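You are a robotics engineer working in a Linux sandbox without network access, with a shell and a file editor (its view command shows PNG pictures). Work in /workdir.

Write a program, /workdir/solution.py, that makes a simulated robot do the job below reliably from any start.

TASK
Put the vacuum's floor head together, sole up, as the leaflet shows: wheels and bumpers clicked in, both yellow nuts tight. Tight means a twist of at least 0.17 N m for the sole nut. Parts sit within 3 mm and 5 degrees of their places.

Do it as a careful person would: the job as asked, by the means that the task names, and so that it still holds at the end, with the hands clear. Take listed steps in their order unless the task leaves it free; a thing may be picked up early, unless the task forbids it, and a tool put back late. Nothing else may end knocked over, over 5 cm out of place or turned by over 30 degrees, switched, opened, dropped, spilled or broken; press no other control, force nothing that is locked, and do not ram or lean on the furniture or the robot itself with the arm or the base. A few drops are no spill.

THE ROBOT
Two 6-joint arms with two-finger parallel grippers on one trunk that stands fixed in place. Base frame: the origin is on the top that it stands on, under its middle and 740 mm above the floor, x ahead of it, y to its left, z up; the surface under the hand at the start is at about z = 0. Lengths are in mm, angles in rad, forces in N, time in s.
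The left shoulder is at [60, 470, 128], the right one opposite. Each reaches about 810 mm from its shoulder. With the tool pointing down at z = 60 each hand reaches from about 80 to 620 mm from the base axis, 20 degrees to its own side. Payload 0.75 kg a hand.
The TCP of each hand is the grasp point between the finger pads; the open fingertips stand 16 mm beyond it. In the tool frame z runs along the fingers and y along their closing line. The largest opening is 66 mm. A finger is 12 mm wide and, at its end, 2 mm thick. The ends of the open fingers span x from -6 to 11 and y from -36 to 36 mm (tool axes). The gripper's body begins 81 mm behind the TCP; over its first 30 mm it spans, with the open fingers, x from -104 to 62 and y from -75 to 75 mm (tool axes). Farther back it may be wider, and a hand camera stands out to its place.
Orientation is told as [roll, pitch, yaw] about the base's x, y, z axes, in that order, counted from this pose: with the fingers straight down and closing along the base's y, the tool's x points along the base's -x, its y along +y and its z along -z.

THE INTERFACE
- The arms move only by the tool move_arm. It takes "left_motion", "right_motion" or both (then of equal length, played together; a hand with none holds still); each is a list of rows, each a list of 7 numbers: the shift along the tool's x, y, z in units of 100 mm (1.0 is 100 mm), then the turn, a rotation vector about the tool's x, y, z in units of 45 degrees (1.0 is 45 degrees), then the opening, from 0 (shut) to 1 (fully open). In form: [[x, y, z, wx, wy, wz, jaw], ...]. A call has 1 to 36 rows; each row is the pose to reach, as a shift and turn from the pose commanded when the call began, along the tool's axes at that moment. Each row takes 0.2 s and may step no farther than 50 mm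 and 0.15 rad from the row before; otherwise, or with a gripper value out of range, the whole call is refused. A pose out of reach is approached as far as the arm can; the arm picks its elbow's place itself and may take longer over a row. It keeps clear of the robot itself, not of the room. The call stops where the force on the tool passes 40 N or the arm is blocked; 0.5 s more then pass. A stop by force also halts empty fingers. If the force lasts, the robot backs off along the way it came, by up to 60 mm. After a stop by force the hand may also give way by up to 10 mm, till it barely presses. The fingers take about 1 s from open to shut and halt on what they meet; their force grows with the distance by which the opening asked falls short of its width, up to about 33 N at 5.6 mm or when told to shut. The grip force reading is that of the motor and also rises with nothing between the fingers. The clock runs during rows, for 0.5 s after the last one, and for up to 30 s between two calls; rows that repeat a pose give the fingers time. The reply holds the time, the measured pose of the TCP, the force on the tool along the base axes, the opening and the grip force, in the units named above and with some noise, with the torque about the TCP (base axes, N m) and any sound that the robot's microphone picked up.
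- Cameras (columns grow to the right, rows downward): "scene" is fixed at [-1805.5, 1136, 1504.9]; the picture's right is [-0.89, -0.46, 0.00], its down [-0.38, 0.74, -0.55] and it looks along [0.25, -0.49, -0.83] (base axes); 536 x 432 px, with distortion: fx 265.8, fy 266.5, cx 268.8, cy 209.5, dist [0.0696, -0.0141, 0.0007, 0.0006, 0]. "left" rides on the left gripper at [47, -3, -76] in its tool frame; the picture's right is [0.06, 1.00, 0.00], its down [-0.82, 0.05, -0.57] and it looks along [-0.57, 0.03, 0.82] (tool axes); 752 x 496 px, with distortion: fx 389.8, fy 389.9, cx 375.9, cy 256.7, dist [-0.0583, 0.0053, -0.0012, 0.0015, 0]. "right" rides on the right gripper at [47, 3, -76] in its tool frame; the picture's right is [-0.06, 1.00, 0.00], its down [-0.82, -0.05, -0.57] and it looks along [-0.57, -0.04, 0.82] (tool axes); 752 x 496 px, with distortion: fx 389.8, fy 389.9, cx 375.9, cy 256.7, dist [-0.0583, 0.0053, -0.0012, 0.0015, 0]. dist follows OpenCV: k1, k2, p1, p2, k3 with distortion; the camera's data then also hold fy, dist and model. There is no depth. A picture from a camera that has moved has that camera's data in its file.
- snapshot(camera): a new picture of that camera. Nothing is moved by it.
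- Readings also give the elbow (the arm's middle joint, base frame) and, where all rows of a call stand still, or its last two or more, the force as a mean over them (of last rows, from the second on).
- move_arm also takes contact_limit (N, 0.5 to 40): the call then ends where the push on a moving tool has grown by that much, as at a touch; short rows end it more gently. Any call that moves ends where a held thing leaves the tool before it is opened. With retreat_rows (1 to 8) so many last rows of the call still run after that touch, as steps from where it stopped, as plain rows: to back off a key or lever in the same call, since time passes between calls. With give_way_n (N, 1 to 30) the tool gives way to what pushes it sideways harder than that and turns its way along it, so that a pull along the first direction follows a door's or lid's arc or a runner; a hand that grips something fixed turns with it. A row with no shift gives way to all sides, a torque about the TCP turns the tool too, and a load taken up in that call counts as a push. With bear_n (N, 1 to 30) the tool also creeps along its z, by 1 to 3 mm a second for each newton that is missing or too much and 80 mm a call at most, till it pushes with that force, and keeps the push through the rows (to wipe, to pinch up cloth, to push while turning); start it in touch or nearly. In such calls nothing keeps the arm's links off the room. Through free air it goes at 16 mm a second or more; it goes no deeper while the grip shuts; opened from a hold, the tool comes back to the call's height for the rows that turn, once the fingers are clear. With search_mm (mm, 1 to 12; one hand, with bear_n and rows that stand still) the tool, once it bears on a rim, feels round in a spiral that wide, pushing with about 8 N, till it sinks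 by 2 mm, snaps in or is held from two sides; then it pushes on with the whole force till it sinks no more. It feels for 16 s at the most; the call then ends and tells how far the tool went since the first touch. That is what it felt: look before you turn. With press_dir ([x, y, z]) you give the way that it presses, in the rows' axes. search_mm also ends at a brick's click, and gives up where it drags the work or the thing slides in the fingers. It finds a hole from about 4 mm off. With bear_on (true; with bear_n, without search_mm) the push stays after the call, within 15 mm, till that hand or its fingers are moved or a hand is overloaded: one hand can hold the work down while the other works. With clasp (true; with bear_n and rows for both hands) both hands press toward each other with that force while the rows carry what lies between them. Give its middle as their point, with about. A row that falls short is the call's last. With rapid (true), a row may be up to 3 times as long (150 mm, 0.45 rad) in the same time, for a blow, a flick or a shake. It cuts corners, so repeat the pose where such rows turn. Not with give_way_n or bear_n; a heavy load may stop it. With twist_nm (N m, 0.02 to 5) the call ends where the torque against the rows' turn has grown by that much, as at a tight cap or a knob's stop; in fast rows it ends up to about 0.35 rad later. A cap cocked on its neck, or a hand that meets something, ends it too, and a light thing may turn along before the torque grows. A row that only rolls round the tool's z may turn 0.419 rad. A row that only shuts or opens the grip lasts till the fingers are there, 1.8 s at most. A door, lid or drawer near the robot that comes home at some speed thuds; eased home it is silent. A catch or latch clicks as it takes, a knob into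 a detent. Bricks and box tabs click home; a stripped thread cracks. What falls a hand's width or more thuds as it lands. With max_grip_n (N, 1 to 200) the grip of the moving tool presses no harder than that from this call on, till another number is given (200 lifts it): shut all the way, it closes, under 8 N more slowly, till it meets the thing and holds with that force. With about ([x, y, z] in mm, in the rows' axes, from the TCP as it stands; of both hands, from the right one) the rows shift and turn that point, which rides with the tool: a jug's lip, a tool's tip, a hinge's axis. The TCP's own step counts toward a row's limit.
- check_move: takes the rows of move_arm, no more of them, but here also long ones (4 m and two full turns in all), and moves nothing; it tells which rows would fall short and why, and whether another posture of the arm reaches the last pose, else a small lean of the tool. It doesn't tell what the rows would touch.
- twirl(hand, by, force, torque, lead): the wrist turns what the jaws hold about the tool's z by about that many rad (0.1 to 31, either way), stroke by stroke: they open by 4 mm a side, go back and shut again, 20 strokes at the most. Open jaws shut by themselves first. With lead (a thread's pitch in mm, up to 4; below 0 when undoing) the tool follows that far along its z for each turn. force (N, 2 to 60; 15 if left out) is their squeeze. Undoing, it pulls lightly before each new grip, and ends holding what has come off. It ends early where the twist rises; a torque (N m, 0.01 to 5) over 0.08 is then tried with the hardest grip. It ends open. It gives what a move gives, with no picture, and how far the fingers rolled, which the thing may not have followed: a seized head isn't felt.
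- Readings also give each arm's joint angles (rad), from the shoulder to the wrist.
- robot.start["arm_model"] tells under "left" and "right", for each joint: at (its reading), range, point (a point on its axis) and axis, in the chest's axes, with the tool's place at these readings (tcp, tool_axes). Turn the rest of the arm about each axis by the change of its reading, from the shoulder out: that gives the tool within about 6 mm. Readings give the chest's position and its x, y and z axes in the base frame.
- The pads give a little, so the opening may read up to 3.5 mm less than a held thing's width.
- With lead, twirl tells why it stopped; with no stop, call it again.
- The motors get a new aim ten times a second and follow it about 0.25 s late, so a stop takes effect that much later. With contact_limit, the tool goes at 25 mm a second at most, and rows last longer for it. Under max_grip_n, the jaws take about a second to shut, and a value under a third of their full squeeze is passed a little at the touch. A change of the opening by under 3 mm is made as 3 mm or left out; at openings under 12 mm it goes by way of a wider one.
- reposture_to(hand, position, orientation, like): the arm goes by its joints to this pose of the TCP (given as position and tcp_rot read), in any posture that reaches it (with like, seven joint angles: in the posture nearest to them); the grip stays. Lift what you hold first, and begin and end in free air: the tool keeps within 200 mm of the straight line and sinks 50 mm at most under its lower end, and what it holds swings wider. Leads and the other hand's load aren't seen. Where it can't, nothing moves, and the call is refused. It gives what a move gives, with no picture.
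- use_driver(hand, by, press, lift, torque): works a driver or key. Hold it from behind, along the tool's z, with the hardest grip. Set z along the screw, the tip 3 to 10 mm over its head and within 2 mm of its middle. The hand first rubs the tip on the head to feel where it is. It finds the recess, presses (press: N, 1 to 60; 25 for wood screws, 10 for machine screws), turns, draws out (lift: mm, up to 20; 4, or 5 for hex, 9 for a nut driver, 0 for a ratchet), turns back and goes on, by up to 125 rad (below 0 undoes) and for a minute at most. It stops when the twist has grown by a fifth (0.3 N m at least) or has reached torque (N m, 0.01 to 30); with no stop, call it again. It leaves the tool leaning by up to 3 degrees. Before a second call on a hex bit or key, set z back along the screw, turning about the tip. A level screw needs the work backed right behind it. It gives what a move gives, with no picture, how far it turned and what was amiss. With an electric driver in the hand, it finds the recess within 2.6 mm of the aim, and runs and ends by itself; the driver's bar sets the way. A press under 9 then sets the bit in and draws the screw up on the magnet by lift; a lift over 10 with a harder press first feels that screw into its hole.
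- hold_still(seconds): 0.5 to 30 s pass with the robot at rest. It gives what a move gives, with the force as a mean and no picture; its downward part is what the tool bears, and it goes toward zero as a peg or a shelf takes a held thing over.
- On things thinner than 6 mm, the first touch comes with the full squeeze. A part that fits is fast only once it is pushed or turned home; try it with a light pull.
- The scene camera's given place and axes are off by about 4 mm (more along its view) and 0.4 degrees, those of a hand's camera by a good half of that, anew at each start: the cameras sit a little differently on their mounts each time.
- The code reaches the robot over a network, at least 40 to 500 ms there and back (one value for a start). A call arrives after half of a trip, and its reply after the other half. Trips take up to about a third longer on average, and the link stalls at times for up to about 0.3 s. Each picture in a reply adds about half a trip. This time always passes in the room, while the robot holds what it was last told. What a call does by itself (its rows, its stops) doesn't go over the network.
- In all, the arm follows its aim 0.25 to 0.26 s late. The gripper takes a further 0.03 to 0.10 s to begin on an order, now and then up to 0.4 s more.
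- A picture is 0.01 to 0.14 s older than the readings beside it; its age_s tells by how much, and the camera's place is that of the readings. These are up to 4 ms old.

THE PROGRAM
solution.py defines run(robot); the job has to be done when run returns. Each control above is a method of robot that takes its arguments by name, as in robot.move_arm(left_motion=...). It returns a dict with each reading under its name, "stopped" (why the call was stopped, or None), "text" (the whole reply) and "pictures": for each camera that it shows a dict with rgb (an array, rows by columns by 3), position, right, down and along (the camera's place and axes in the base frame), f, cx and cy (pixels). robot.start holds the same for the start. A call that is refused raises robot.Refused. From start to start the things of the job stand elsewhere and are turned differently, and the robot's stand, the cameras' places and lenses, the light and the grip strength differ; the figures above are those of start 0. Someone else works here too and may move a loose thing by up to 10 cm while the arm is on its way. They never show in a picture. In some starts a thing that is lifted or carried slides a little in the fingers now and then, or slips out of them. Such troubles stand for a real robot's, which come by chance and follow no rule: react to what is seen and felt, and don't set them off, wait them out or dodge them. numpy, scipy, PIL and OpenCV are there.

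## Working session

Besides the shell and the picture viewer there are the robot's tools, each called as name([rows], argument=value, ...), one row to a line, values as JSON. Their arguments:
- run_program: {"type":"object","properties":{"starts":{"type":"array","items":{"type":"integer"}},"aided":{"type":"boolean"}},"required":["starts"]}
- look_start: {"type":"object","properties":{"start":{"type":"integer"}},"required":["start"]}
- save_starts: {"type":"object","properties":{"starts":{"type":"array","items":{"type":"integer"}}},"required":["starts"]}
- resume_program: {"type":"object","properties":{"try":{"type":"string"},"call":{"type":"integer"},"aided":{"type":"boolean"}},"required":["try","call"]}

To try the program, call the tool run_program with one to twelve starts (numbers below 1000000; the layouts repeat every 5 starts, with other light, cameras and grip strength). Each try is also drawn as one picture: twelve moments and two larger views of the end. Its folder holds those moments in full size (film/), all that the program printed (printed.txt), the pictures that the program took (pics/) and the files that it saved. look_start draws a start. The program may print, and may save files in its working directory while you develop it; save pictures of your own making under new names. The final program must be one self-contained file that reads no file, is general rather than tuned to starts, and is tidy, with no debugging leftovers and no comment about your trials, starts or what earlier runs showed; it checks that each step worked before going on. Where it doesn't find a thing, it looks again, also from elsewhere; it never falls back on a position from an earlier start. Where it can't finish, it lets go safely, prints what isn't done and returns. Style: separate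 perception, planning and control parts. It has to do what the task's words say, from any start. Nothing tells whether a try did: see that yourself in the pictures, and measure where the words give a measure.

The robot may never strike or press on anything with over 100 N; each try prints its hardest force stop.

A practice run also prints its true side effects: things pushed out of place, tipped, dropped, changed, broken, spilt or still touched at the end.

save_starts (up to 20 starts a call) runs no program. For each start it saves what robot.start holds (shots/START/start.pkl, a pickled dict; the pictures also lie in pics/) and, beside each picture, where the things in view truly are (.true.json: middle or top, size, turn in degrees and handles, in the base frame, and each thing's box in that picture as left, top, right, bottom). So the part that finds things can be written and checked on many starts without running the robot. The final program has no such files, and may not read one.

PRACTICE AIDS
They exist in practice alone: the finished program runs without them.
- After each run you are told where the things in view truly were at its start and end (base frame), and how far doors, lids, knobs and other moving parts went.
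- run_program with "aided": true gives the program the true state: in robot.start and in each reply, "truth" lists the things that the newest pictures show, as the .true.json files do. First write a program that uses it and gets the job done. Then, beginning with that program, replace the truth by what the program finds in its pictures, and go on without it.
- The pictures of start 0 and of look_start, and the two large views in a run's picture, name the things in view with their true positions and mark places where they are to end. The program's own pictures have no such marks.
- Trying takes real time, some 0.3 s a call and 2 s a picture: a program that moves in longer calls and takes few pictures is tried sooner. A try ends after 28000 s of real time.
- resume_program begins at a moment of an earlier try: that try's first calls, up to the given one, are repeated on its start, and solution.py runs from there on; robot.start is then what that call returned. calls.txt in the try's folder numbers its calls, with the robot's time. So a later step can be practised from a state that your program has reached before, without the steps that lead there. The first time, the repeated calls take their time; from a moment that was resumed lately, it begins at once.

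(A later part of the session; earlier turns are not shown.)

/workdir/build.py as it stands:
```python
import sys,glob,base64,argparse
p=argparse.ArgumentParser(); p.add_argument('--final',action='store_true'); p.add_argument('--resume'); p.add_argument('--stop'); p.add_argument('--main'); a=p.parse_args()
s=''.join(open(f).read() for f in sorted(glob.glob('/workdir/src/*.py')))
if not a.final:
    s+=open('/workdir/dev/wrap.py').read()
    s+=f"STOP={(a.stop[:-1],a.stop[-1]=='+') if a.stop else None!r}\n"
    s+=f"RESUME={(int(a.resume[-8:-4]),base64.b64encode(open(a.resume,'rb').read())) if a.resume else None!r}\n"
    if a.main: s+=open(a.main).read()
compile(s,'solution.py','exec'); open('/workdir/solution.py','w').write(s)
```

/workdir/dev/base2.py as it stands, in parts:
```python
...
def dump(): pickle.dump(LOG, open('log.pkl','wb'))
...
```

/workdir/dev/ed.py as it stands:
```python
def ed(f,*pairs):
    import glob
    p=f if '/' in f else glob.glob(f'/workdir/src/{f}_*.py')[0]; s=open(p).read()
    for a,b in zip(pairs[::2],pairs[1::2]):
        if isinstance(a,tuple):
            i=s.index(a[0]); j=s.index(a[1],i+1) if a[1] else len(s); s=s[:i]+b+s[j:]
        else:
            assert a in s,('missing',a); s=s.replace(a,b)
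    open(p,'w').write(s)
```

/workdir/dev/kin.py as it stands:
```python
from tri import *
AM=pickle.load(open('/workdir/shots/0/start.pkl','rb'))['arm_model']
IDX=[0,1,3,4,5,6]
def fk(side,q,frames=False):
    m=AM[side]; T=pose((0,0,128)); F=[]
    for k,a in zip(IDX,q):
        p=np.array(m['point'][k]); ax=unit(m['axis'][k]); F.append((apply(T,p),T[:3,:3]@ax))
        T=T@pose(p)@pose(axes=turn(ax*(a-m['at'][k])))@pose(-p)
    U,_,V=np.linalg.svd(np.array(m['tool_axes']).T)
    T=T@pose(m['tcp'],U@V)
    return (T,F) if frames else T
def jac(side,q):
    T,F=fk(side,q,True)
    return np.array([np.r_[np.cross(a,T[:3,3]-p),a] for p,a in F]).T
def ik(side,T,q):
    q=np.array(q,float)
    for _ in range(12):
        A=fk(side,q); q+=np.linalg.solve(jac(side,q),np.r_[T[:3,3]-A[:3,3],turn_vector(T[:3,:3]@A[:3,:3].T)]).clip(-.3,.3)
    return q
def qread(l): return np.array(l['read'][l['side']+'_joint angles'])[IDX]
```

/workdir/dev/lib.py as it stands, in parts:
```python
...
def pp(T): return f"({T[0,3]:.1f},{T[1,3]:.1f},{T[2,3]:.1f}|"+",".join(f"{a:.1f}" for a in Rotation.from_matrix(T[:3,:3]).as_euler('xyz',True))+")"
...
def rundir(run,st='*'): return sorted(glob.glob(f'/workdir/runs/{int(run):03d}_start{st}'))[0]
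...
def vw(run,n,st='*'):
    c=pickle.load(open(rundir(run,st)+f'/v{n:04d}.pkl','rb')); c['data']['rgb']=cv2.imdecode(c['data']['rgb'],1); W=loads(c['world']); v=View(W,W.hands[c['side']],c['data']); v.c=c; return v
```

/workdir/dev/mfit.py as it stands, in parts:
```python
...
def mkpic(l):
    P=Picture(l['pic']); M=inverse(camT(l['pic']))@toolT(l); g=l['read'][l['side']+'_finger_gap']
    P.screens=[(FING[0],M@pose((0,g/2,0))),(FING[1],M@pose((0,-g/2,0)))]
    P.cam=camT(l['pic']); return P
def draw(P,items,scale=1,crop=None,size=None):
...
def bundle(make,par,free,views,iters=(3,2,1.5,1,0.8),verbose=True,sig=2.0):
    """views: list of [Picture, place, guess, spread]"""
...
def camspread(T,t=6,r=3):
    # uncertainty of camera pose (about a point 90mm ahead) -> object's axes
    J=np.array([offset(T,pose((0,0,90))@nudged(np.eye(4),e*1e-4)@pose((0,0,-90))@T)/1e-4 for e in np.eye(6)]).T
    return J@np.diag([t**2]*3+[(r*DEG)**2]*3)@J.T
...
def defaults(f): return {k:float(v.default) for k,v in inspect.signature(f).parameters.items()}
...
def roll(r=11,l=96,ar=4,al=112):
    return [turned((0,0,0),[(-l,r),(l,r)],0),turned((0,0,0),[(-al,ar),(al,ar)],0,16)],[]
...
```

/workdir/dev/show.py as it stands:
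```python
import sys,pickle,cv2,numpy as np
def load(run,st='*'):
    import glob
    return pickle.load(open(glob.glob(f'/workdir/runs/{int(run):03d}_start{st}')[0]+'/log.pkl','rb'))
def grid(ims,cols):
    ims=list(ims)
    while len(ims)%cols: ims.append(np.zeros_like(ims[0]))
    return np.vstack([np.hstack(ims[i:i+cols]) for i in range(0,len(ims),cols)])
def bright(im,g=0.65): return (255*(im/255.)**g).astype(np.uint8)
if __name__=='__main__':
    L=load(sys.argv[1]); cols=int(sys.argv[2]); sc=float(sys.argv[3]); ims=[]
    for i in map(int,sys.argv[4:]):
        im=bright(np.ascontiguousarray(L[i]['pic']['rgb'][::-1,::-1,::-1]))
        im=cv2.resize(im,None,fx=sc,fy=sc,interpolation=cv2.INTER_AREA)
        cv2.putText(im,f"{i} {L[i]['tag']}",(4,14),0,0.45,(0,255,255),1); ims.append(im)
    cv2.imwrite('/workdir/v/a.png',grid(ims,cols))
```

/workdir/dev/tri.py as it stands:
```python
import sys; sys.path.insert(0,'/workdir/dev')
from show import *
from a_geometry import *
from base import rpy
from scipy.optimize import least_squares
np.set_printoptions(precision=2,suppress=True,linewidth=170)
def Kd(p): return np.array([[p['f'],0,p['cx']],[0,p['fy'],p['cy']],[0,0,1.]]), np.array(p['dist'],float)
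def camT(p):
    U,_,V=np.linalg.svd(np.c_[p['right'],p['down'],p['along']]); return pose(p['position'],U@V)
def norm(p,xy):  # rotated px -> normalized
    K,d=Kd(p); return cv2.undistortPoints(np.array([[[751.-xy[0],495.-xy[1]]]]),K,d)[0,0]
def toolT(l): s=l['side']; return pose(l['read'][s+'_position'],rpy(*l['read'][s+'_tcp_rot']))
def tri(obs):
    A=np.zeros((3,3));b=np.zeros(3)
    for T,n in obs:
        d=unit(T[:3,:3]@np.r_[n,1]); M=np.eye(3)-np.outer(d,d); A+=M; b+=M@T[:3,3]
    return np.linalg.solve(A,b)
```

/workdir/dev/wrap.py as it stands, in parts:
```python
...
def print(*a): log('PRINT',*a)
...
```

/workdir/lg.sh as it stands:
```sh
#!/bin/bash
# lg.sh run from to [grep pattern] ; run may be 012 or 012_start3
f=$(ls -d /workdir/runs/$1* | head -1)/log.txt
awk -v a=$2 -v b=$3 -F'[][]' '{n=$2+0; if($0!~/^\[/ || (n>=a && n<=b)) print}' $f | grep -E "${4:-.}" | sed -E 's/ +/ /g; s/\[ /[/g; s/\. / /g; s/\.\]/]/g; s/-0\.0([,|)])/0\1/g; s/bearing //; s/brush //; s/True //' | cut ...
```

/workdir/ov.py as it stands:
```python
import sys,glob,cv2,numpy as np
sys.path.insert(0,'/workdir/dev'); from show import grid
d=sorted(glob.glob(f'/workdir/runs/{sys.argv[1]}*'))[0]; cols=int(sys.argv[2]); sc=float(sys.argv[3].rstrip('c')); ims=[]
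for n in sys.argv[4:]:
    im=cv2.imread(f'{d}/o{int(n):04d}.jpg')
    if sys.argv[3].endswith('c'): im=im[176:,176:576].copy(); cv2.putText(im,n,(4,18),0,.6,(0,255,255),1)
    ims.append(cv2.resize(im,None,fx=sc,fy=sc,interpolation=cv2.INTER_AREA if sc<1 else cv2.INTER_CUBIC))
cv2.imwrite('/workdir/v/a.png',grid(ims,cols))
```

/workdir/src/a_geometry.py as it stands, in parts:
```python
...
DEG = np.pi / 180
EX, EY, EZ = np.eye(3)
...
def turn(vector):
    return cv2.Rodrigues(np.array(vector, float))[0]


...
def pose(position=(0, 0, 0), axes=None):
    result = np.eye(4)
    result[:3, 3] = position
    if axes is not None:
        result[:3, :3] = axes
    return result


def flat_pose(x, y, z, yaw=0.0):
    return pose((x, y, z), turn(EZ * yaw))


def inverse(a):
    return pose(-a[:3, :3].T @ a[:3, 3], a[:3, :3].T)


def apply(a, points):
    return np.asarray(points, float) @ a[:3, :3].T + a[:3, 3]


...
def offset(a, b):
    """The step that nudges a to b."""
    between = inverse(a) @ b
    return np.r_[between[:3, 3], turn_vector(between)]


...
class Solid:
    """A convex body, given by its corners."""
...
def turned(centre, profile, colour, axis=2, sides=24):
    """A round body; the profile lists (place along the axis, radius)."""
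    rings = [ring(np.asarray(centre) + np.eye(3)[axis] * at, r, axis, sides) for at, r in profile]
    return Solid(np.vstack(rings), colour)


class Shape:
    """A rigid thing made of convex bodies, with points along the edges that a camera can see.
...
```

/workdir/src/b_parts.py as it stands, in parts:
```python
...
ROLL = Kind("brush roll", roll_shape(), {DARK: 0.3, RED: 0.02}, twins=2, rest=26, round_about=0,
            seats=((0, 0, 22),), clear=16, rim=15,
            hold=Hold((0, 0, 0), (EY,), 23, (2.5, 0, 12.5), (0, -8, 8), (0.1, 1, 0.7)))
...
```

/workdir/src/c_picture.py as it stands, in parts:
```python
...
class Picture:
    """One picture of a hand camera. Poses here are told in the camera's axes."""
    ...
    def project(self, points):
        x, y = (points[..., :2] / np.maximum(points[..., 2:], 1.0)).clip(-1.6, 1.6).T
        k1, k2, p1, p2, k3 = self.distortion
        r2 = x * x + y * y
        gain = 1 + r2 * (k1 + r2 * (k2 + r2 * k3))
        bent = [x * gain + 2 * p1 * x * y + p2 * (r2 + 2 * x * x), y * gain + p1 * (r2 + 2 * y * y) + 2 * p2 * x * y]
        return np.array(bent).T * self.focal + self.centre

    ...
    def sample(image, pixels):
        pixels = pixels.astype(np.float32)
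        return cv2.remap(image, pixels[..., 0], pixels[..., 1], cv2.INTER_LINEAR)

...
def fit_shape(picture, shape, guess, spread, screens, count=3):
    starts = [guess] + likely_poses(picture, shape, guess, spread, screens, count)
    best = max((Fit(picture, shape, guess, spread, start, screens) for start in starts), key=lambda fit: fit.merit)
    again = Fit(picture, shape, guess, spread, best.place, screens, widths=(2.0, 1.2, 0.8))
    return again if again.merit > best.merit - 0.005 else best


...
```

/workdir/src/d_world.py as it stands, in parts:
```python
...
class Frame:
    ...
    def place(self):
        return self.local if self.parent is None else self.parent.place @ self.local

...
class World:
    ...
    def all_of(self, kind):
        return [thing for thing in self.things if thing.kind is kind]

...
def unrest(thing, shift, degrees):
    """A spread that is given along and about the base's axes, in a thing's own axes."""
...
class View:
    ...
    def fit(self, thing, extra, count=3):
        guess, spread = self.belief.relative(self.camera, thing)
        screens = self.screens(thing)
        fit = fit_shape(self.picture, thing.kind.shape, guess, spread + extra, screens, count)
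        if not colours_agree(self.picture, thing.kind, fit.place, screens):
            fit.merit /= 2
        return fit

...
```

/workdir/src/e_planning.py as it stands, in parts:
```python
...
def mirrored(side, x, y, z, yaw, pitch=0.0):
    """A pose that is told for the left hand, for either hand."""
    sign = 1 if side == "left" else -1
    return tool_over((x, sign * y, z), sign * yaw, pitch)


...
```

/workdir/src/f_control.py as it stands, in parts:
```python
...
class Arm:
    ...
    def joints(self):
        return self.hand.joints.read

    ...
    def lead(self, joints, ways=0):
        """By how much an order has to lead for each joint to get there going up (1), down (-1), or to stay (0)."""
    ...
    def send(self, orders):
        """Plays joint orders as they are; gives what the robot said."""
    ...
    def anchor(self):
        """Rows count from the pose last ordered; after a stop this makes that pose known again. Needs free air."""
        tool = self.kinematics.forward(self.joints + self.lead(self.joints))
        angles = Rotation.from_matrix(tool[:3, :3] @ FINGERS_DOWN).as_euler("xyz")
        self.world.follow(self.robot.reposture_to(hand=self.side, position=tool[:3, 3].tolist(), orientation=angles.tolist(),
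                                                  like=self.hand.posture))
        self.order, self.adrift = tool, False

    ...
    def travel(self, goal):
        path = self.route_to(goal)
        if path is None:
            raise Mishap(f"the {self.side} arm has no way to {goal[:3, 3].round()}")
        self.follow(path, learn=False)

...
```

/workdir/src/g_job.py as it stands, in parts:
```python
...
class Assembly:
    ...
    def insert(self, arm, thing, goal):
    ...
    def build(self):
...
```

View /workdir/v/a.png

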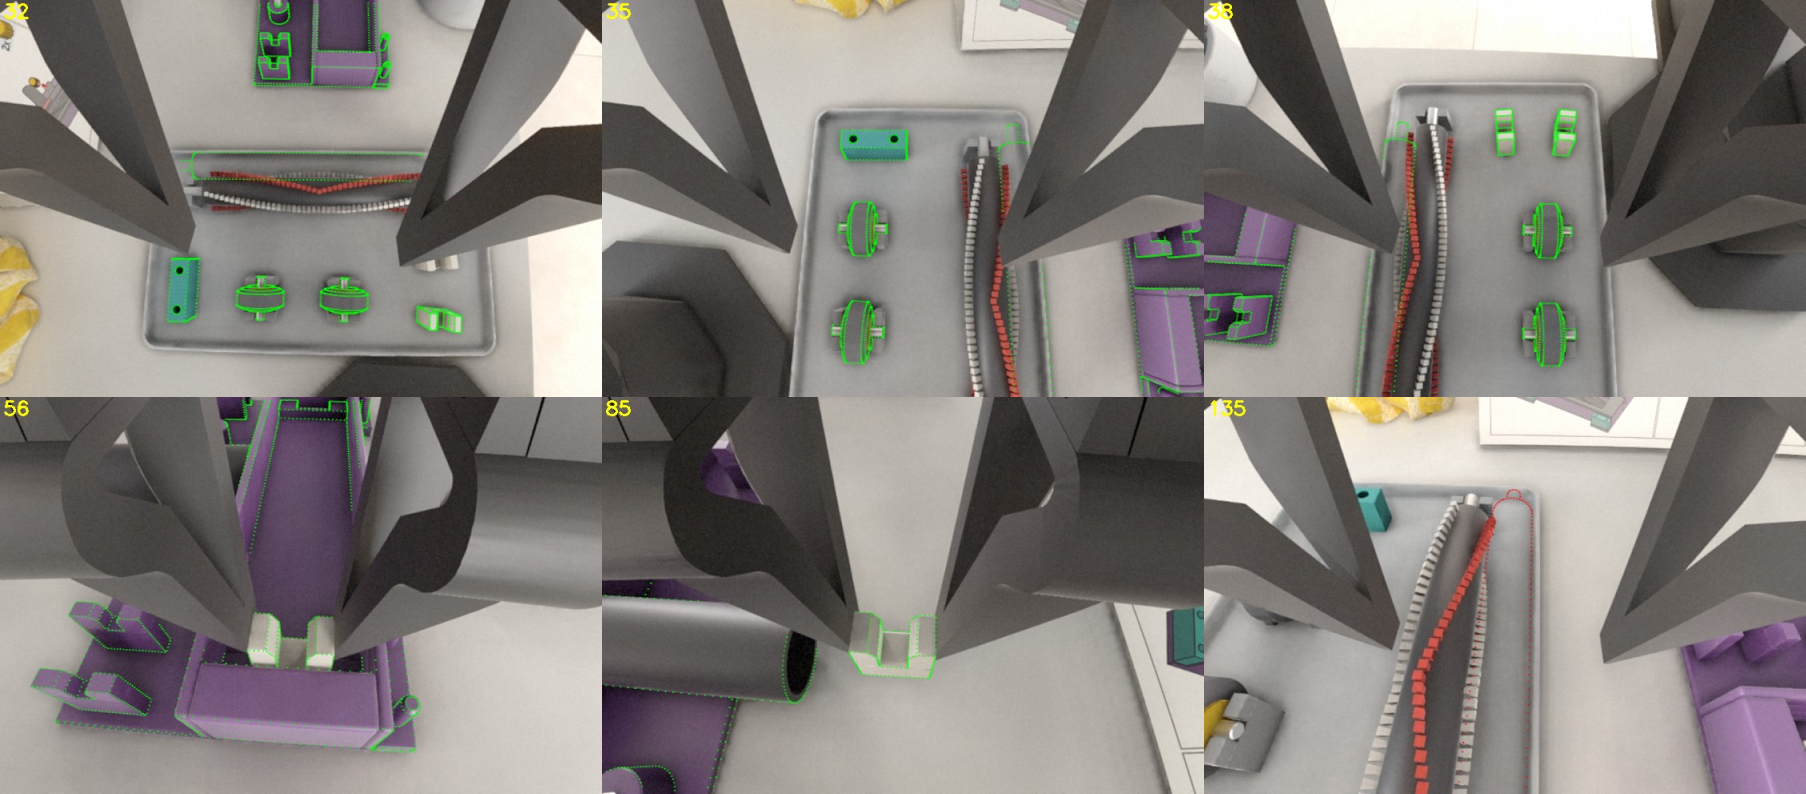

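```bash
cd /workdir && cat > /tmp/t3.py <<'E'
exec(open('/workdir/dev/lib.py').read())
f=lambda v:' '.join(f'{x/DEG*100:4.0f}' for x in v)
for m in pickle.load(open(rundir(10)+'/moves.pkl','rb')):
    if len(m['path'])==1: print(m['n'],m['side'][0],'pulse-before',f(m['orders'][-2]-m['before']),'| moved',f(m['after']-m['before']),'| pulse-after',f(m['orders'][-2]-m['after']),'| rest-after',f(m['orders'][-1]-m['after']))
E
python3 /tmp/t3.py
```

```text
47 l pulse-before    3   44 -107  -34    4  -15 | moved   -3   32  -46   -4    0  -41 | pulse-after    7   12  -61  -30    4   26 | rest-after    7  -48  -14   -5    4   26
48 l pulse-before   22  -46   33   -6    4   51 | moved    6   -2    4   -5   22   43 | pulse-after   16  -43   29   -1  -18    8 | rest-after    1  -43  -13   -1  -18  -17
57 l pulse-before   39 -250   86  -46 -113   63 | moved   25  -29   69  -17 -100   37 | pulse-after   14 -220   17  -29  -13   26 | rest-after   -1 -128  -29   -2    2    6
58 l pulse-before   -2 -236  -74   -2    3   34 | moved    2  -21  -10  -10   -7   19 | pulse-after   -4 -215  -64    8   10   15 | rest-after   -4 -115  -21    8   10   -9
59 l pulse-before  -19 -115   23   34   24  -11 | moved   -9    1   42   36   -9  -29 | pulse-after   -9 -116  -19   -2   33   18 | rest-after    5 -116  -61  -29   19   18
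60 l pulse-before   20 -116 -103  -55   46   39 | moved   21   -6  -14  -56   20   52 | pulse-after   -1 -110  -88    1   26  -13 | rest-after  -14 -110  -57   18    5  -34
61 l pulse-before  -27  -10 -105   36    5  -55 | moved   -8    1  -24   23    1  -21 | pulse-after  -18  -11  -80   13    3  -34 | rest-after  -11 -111  -41    6    3  -23
78 l pulse-before   26  -61   29   18  -33   16 | moved   61   -2   17  -11  -12   73 | pulse-after  -35  -58   11   29  -21  -57 | rest-after  -45  -58  -28   20   -1  -70
79 l pulse-before  -55  -58   19   42  -27  -84 | moved  -84    7    4   55   -3 -119 | pulse-after   29  -66   15  -13  -24   35 | rest-after   29  -66  -28  -29   -1   38
101 r pulse-before   21  -17  -94   31  -46    1 | moved   15   16  -32    2  -15    8 | pulse-after    6  -32  -63   28  -31   -7 | rest-after   -9 -145  -16    3  -16   -7
102 r pulse-before  -24 -143   31    5  -42   -7 | moved    0  -12   62    0  -50    9 | pulse-after  -24 -131  -30    4    9  -17 | rest-after  -12 -131  -71    4   29  -17
103 r pulse-before  -31  -17 -111    4   50  -17 | moved  -17   33  -89   -0   82  -26 | pulse-after  -13  -51  -22    4  -33    9 | rest-after    2 -165    8    4  -43    9
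104 r pulse-before   17 -279   38    4  -53    9 | moved    6    4   15   11  -40    7 | pulse-after   11 -283   23   -7  -13    2 | rest-after   -2 -175    3   -7  -13    2
105 r pulse-before   -1 -298   44  -33  -18    2 | moved   -5  -26   64   -7  -23  -10 | pulse-after    5 -272  -21  -25    5   12 | rest-after    5 -156  -51    1    7   12
106 r pulse-before   17  -41  -81    1    9   12 | moved    7   -0   -8   -9   -3   21 | pulse-after   10  -41  -73    9   12   -9 | rest-after   -2 -155  -53    9   15   -9
115 r pulse-before  -41 -110   49   60  -95  -74 | moved  -33    1   25   47  -56  -79 | pulse-after   -8 -112   25   13  -39    5 | rest-after    5 -112   -4  -13  -35   30
116 r pulse-before   18 -112   45  -39  -60   55 | moved    2   -6   43    1  -37    6 | pulse-after   16 -106    2  -41  -22   49 | rest-after    5 -106  -37  -19   -9   35
117 r pulse-before   19  -14  -75  -51   -9   66 | moved   16    5  -10  -65    3   53 | pulse-after    4  -20  -66   13  -12   13 | rest-after   -9 -111  -32   40  -12  -10
118 r pulse-before  -21 -110  -69   67  -26  -33 | moved   -7   -0   -2   51  -30   -3 | pulse-after  -14 -110  -67   16    4  -30 | rest-after   -5 -110  -32   -0   18  -17
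119 r pulse-before  -16 -110  -68   -1   32  -48 | moved    1   -5    3    1    3  -23 | pulse-after  -16 -105  -71   -2   29  -25 | rest-after   -7 -105  -35   -2   23   -3
120 r pulse-before  -19  -13  -74   -2   44   -4 | moved   -1    4   -6   11   16  -24 | pulse-after  -18  -17  -69  -12   28   20 | rest-after   -7 -109  -31  -12   15   20
```

```bash
cd /workdir && cat > /tmp/main.py <<'E'
def MAIN(job):
    a=job.arms['left']; a.anchor(); D=[]
    a.travel(mirrored('left',121,100,90,-88))
    q=a.joints.copy(); base=q+a.lead(q)
    def go(tag,os):
        b=a.joints; a.send([base+np.array(o)*DEG for o in os]); D.append((tag,np.array(os),(a.joints-q)/DEG,a.hand.posture))
    for k in range(3): go('hold',[np.zeros(6)]*2)
    for j,st in ((0,.08),(2,.16),(4,.1)):
        e=np.eye(6)[j]
        for k in list(range(1,8))+list(range(5,-8,-1)): go(f'stair{j}',[e*k*st]*2)
        go('hold',[np.zeros(6)]*2)
    for j,amp in ((0,.3),(2,.7),(4,.4)):
        e=np.eye(6)[j]
        for k in range(8): go(f'pulse{j}',[e*amp*(-1)**k]*3+[0*e])
    pickle.dump(D,open('d.pkl','wb'))
E
python3 build.py --main /tmp/main.py
```

```text
(no output)
```

run_program(starts=[0], aided=true)

```text
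start 0: the program ran to its end; ended at 123 s after 93 calls; force stops 0; side effects: none; picture: runs/011_start0/film.png
truly, at the start (base frame, mm): floor head shell middle [162.0, -5.0, 18.0], turned -88.0 degrees; brush roll middle [141.0, 234.0, 26.0], turned 3.0 degrees; sole plate middle [164.0, -252.0, 19.0], turned 0.0 degrees; rubber bumper middle [247.0, 318.0, 16.0], turned -87.0 degrees; floor head leaflet middle [464.0, 52.0, 133.0], turned -85.0 degrees; yellow tea towel middle [454.0, 401.0, 28.0], its own corners [[438.0, 371.0, 1.0], [396.0, 317.0, 8.0], [480.0, 339.0, 1.0], [473.0, 569.0, 1.0]], 21% lying open; sole plate tray middle [164.0, -271.0, 11.0], turned -90.0 degrees; brush roll tray middle [139.0, 278.0, 15.0], turned -87.0 degrees; orange t-shirt middle [424.0, -354.0, 35.0], its own corners (two of the hem, then the upper outer ends) [[322.0, -374.0, 2.0], [415.0, -390.0, 2.0], [498.0, -423.0, 3.0], [388.0, -259.0, 1.0]], the middle of its top edge [527.0, -322.0, 9.0], 23% lying open
truly, at the end (base frame, mm): floor head shell middle [162.0, -5.0, 18.0], turned -88.0 degrees; brush roll middle [141.0, 234.0, 26.0], turned 3.0 degrees; sole plate middle [164.0, -252.0, 19.0], turned 0.0 degrees; rubber bumper middle [247.0, 318.0, 16.0], turned -87.0 degrees; brush roll tray middle [139.0, 278.0, 15.0], turned -87.0 degrees; floor head leaflet middle [464.0, 52.0, 133.0], turned -85.0 degrees; sole plate tray middle [164.0, -271.0, 11.0], turned -90.0 degrees; orange t-shirt middle [424.0, -354.0, 35.0], its own corners (two of the hem, then the upper outer ends) [[322.0, -374.0, 2.0], [415.0, -390.0, 2.0], [498.0, -423.0, 3.0], [388.0, -259.0, 1.0]], the middle of its top edge [527.0, -322.0, 9.0], 23% lying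 open
```

```bash
cd /workdir && cat > /tmp/t4.py <<'E'
import pickle,sys,glob,numpy as np,cv2
D=pickle.load(open(glob.glob(f'/workdir/runs/{sys.argv[1]}*/d.pkl')[0],'rb'))
W=1500; im=np.full((6*150,W,3),255,np.uint8); dx=(W-20)/len(D)
for j in range(6):
    sc=[110,110,55,110,90,110][j]; y0=75+150*j
    for g in (-.5,0,.5): cv2.line(im,(0,int(y0-g*sc)),(W,int(y0-g*sc)),(200,200,200))
    cv2.putText(im,str(j),(2,y0-55),0,.5,(0,0,0))
    for i,d in enumerate(D):
        x=int(10+i*dx); cv2.circle(im,(x,int(y0-d[1][0][j]*sc)),2,(0,0,255),-1); cv2.circle(im,(x,int(y0-d[2][j]*sc)),3,(200,0,0),-1)
        if i: cv2.line(im,(int(x-dx),int(y0-D[i-1][2][j]*sc)),(x,int(y0-d[2][j]*sc)),(200,0,0))
cv2.imwrite('/workdir/v/a.png',im)
E
python3 /tmp/t4.py 011
```

```text
(no output)
```

View /workdir/v/a.png

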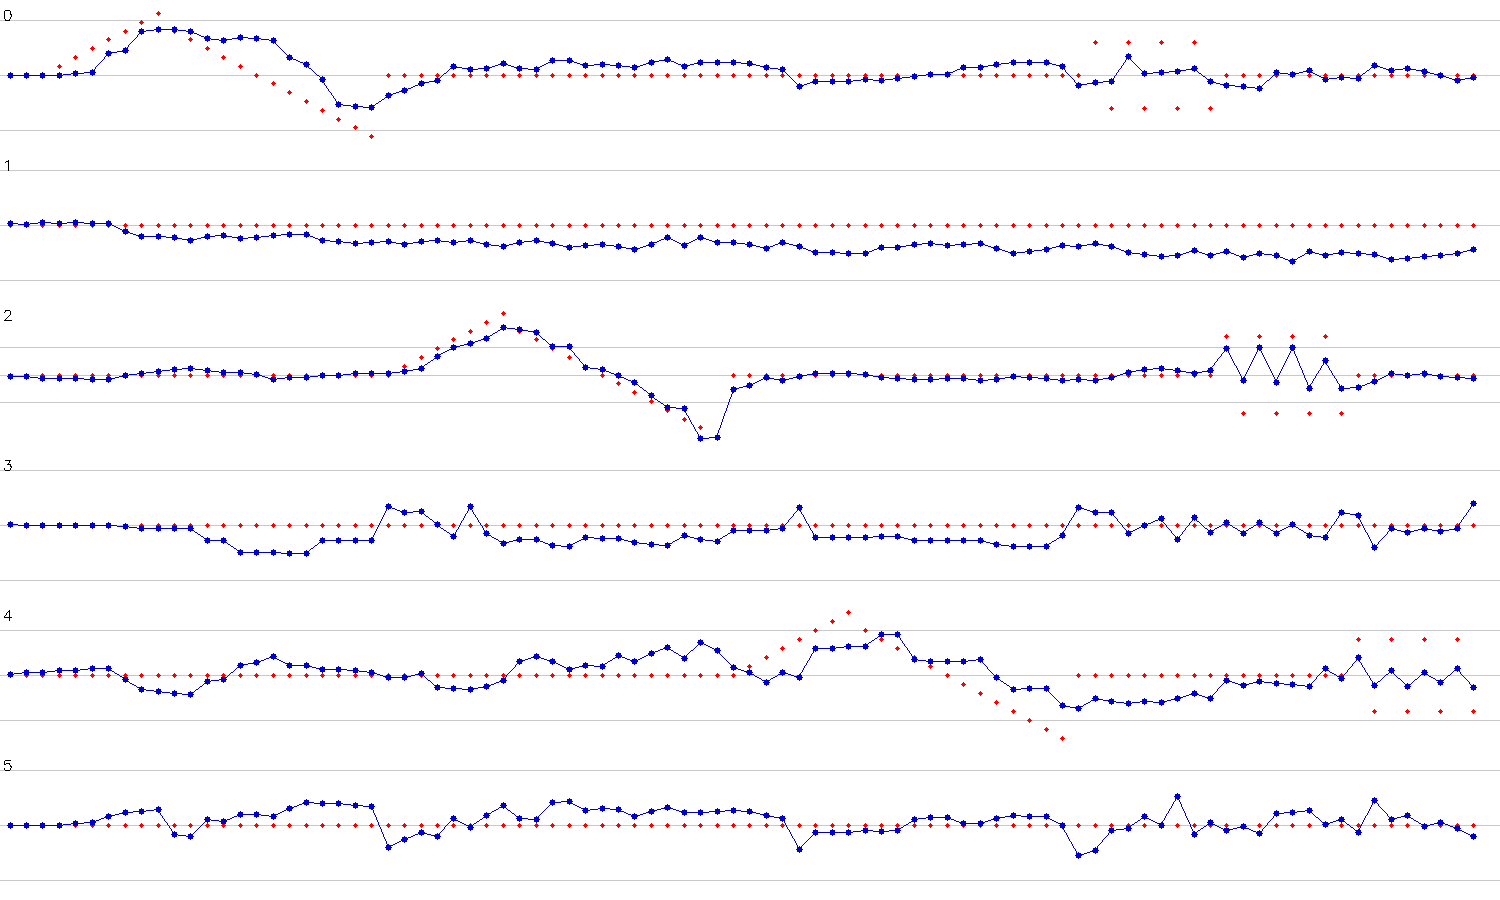

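```bash
cd /workdir && cat >> /tmp/t4.py <<'E'
Q=np.degrees(np.array([d[3] for d in D])[:,[0,1,3,4,5,6]]*[-1,1,1,-1,1,-1]); A=np.array([d[2] for d in D]); Q=Q-Q.mean(0)+A.mean(0)
for j in range(6):
    sc=[110,110,55,110,90,110][j]; y0=75+150*j
    cv2.polylines(im,[np.int32([(10+i*dx,y0-q[j]*sc) for i,q in enumerate(Q)])],False,(0,160,0),2)
cv2.imwrite('/workdir/v/a.png',cv2.resize(im,None,fx=.8,fy=.8,interpolation=cv2.INTER_AREA)); print((Q-A).std(0).round(3)); print([d[3] for d in D[:4]])
E
python3 /tmp/t4.py 011
```

```text
[0.04  0.046 0.057 0.05  0.058 0.06 ]
[[1.405, 0.147, 0.0, 1.859, -0.002, 1.134, -0.133], [1.405, 0.147, 0.0, 1.859, -0.002, 1.134, -0.133], [1.405, 0.147, 0.0, 1.859, -0.002, 1.134, -0.133], [1.405, 0.147, 0.0, 1.859, -0.002, 1.134, -0.133]]
```

View /workdir/v/a.png

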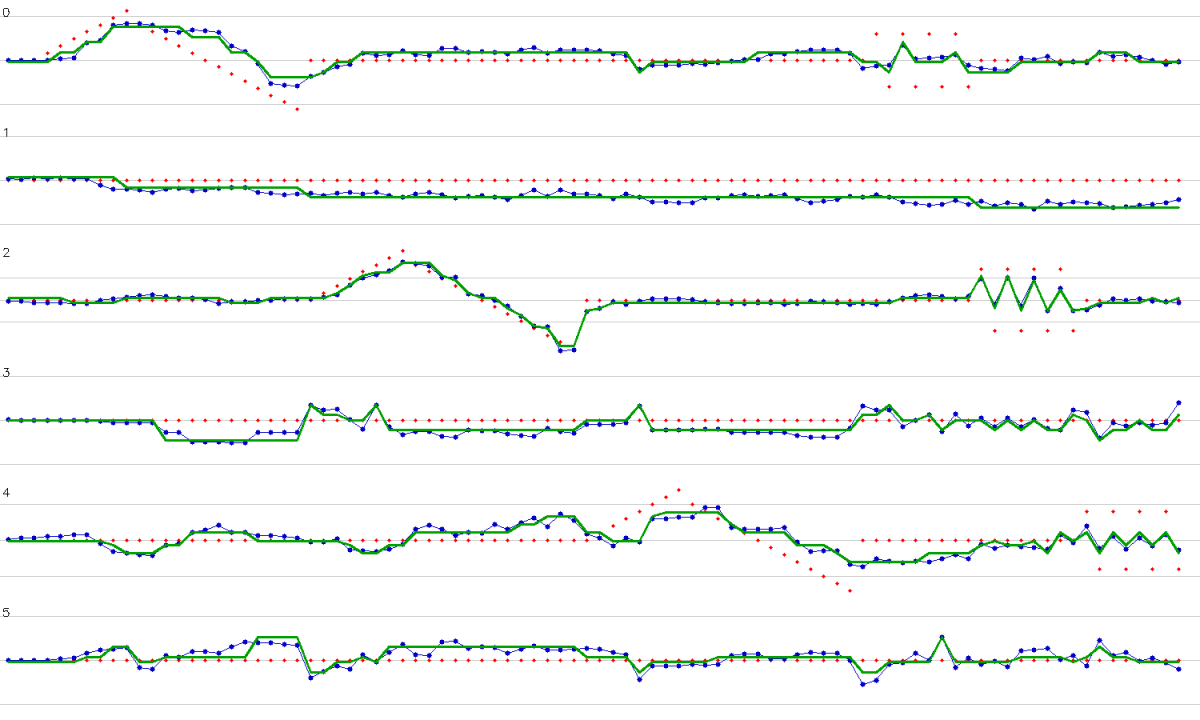

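```bash
cd /workdir
cat > dev/fr.py <<'E'
exec(open('/workdir/dev/lib.py').read())
for run in sys.argv[1:]:
  M=[m for d in glob.glob(f'/workdir/runs/{run}*') for m in pickle.load(open(d+'/moves.pkl','rb'))]
  for name,sel in (('long',lambda m:len(m['path'])>3),('nudge',lambda m:len(m['path'])==1)):
    S=[m for m in M if sel(m)]; print(run,name,len(S))
    for j in range(6):
        X=[];y=[]
        for m in S:
            q=m['after']; w=np.sign(round((m['orders'][-2]-m['orders'][-1])[j],5))
            if w==0: continue
            fo=300*np.sin(q[1]+q[2]); re=306*np.sin(q[1])+fo; ln=np.sin(q[1]+q[2]+q[4])
            X.append({1:[w,w*re/1000,1,re/1000,ln],2:[w,1,ln],4:[w,1,ln],3:[w,1,np.sin(q[3])]}.get(j,[w,1])); y.append((m['orders'][-2]-q)[j]/DEG)
        X=np.array(X);y=np.array(y); k=np.ones(len(y),bool)
        for _ in range(3): c=np.linalg.lstsq(X[k],y[k],rcond=None)[0]; r=y-X@c; k=abs(r)<2.5*r[k].std()
        print(' ',j,k.sum(),c,'sd',r[k].std().round(2))
E
python3 dev/fr.py 010
cat > /tmp/t5.py <<'E'
exec(open('/workdir/dev/lib.py').read())
ims=[]
T=flat_pose(141,234,26,2.6*DEG)
for n in (32,35,38,135):
    v=vw(10,n); t=v.world.all_of(ROLL)[0]; t.local=T; f=v.fit(t,unrest(t,(1,1,.3),.3)); print(f.merit,pp(v.camera.place@f.place))
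    x,a=np.meshgrid(np.arange(-115,115,1/6),np.arange(-30,210,1.5)*DEG); P=np.stack([x,15*np.cos(a),15*np.sin(a)],-1)
    im=bright(Picture.sample(v.picture.rgb,v.picture.project(apply(f.place,P)))[...,::-1].astype(np.uint8)).copy()
    for xx in range(-90,91,30): cv2.line(im,((xx+115)*6,0),((xx+115)*6,8),(0,255,0))
    for aa in range(0,181,45): cv2.line(im,(0,int((aa+30)/1.5)),(12,int((aa+30)/1.5)),(0,255,0))
    ims.append(im)
v=vw(10,135); ims.append(cv2.resize(bright(v.picture.rgb[:400,375:520,::-1].astype(np.uint8)).transpose(1,0,2),(1380,500),interpolation=cv2.INTER_CUBIC))
cv2.imwrite('/workdir/v/a.png',np.vstack(ims))
E
python3 /tmp/t5.py
```

```text
010 long 35
  0 28 [0.12 0.01] sd 0.1
  1 34 [ 0.05  2.38  0.12 -3.16 -0.15] sd 0.13
  2 33 [ 0.37 -0.36 -0.33] sd 0.14
  3 31 [ 0.14 -0.03  0.61] sd 0.11
  4 35 [ 0.13  0.01 -0.39] sd 0.15
  5 33 [0.14 0.04] sd 0.19
010 nudge 21
  0 16 [ 0.12 -0.03] sd 0.05
  1 11 [ 0.52  1.29 -0.12 -2.92  1.7 ] sd 0.05
  2 21 [ 0.34 -0.3  -0.8 ] sd 0.18
  3 13 [ 0.15 -0.03  0.52] sd 0.16
  4 16 [ 0.1  -0.01  0.97] sd 0.2
  5 12 [ 0.08 -0.02] sd 0.29Traceback (most recent call last):
  File "/tmp/t5.py", line 5, in <module>
    v=vw(10,n); t=v.world.all_of(ROLL)[0]; t.local=T; f=v.fit(t,unrest(t,(1,1,.3),.3)); print(f.merit,pp(v.camera.place@f.place))
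                  ~~~~~~~~~~~~~~~~~~~~^^^
IndexError: list index out of range
```

View /workdir/v/a.png

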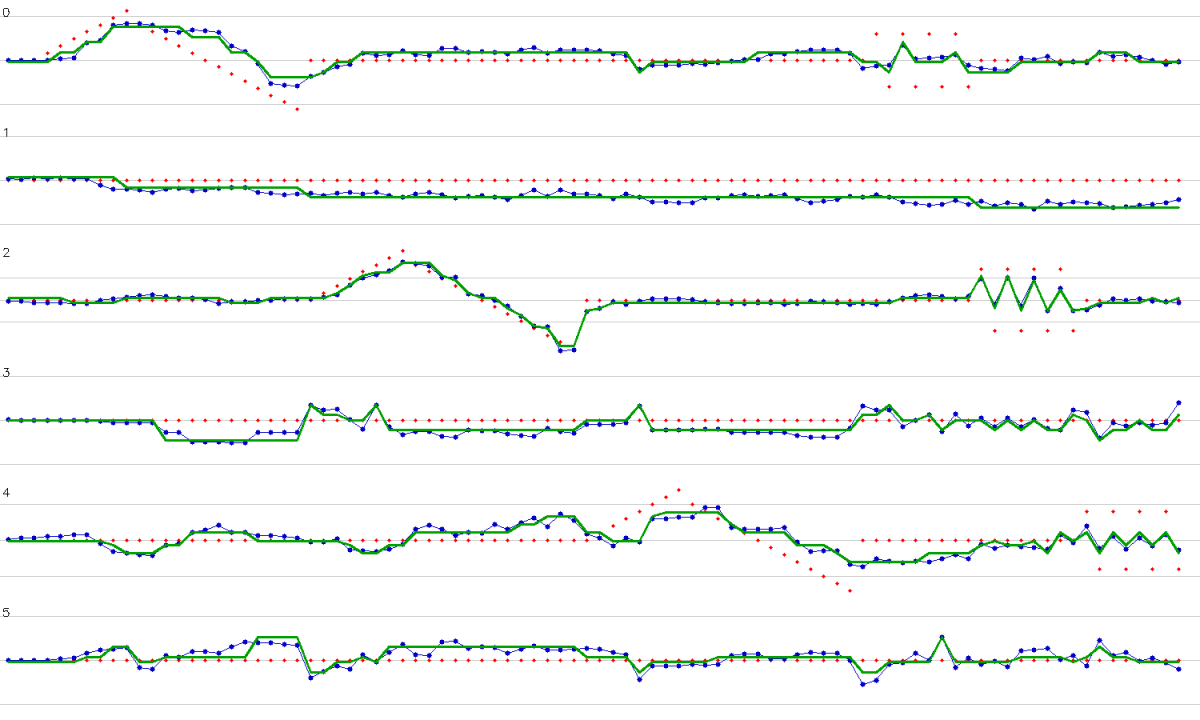

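```bash
cd /workdir && sed -i 's/t=v.world.all_of(ROLL)\[0\]; t.local=T;/v.world.things=[x for x in v.world.things if x.kind is not ROLL]; t=Thing(ROLL,None,T);/' /tmp/t5.py && sed -i 's/(1380,500)/(1380,400)/' /tmp/t5.py && rm v/a.png && python3 /tmp/t5.py
```

```text
0.5101537674757775 (139.0,232.9,25.7|-0.1,0.2,2.7)
0.22353404348828923 (140.2,232.4,26.0|-0.1,0.2,2.6)
0.2313751615455705 (140.5,233.7,26.0|-0.0,0.0,2.3)
0.4614497107033464 (139.0,234.1,26.3|0.0,0.6,2.4)
```

View /workdir/v/a.png

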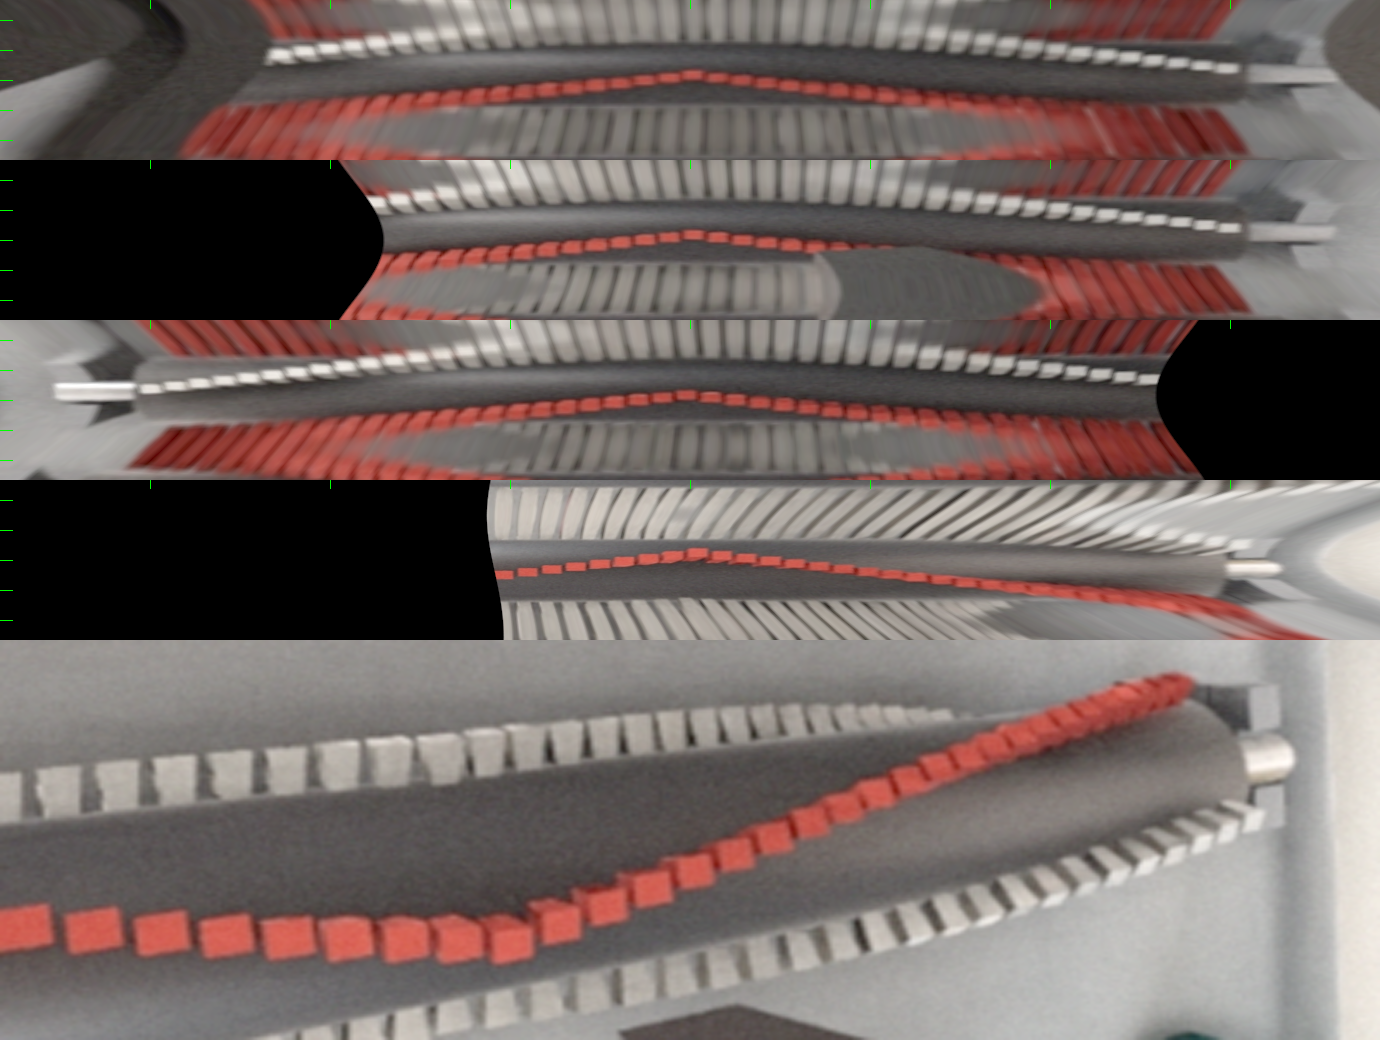

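```bash
cd /workdir && for s in 0 1 2 3 4 5 6 7 8 9; do python3 -c "
import json,glob
t=json.load(open(glob.glob('shots/$s/pics/*left*.true.json')[0]))['things']; print([(x['centre'],x['yaw'],x['tilt']) for x in t if x['name']=='brush roll'],end='')"; done; echo
cat > /tmp/t6.py <<'E'
import sys; sys.path.insert(0,'/workdir/dev')
from mfit import *
def rollt(r=11.4,l=94.7,ar=4,al=112,p=4.07,k=0.93,a=1.5,b=1.4,R=15.5):
    S=[turned((0,0,0),[(-l,r),(l,r)],0),turned((0,0,0),[(-al,ar),(al,ar)],0,16)]
    for row in range(4):
        for i in range(-22,23):
            c=np.array([(i*p+x,y,z) for x in(-a,a) for y in(-b,b) for z in(11.3,R)]); S.append(Solid(c@turn(EX*(90*row+k*abs(i)*4.07)*DEG).T))
    return S,[]
L5=load(5);L4=load(4); V=[]; par=defaults(rollt); sh=Shape(*rollt()); core=Shape(*roll(11.4,94.7))
from kin import fk,qread
for l in [L5[26],L5[27],L5[28],L5[37],L4[10],L4[11]]:
    P=mkpic(l); q=qread(l); C=fk('left',q+np.array([.96,.75,-.77,-2.35,.47,4.27])*DEG)@pose((-.8,-1.8,1.6))@inverse(toolT(l))@P.cam
    g=inverse(C)@flat_pose(140,233.7,26,2.6*DEG)@pose(axes=turn(EX*-8*DEG)); S=camspread(g,1.5,.4)+np.diag([2,0,0,(3*DEG)**2,0,0])
    f=fit_shape(P,sh,g,S,count=6); print(round(f.match,2),offset(g,f.place)); V.append([P,f.place,g,S])
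par=bundle(rollt,par,list(par),V,iters=(1.5,1,.8,.8),sig=.5)
cv2.imwrite('/workdir/v/a.png',grid([draw(V[i][0],[(Shape(*rollt(**par)),V[i][1])],2,True,(800,420)) for i in (0,5)],2))
E
python3 /tmp/t6.py
```

```text
[([141.0, 234.0, 26.0], 3.0, 9)][([141.0, 233.0, 26.0], 1.0, 9)][([134.0, 233.0, 26.0], 2.0, 9)][([127.0, 235.0, 26.0], -1.0, 9)][([146.0, 236.0, 26.0], 5.0, 9)][([141.0, 234.0, 26.0], 3.0, 9)][([142.0, 233.0, 26.0], 1.0, 9)][([134.0, 233.0, 26.0], 2.0, 9)][([128.0, 235.0, 26.0], -2.0, 9)][([146.0, 236.0, 26.0], 5.0, 9)]
0.35 [-1.05  0.32 -2.01  0.02  0.   -0.  ]
0.4 [-1.59 -0.27 -3.06 -0.04 -0.01 -0.  ]
0.34 [-0.32 -1.6  -2.22 -0.06  0.   -0.01]
0.32 [-1.83 -0.57  0.75 -0.02  0.02 -0.  ]
0.36 [-1.16 -0.11 -1.43  0.    0.    0.01]
0.37 [-0.81  0.48 -2.79 -0.02 -0.01 -0.  ]
r=11.22(0.06), l=91.95(0.22), ar=3.89(0.09), al=109.27(0.28), p=3.93(0.01), k=0.90(0.00), a=1.34(0.02), b=1.35(0.03), R=16.33(0.05)
match [0.48 0.52 0.38 0.36 0.44 0.45]
```

View /workdir/v/a.png

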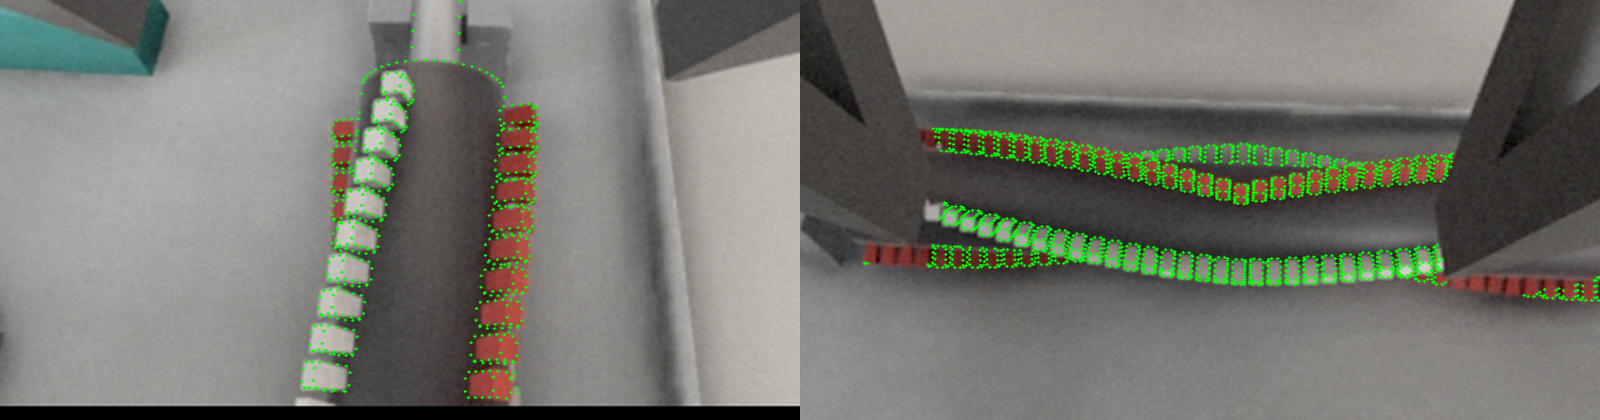

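```bash
cd /workdir && python3 - <<'E'
import sys; sys.path.insert(0,'dev')
from show import *
L=load(5); ims=[]
for i,x,y in [(16,250,208),(16,428,212),(29,238,190),(31,250,222),(13,186,82)]:
    im=bright(L[i]['pic']['rgb'][::-1,::-1,::-1].copy(),.9); x=int(x/.66);y=int(y/.66); h=65 if i!=13 else 32
    ims.append(cv2.resize(im[y-h:y+h,x-h:x+h],(360,360),interpolation=cv2.INTER_CUBIC))
cv2.imwrite('v/a.png',np.hstack(ims))
E
```

```text
(no output)
```

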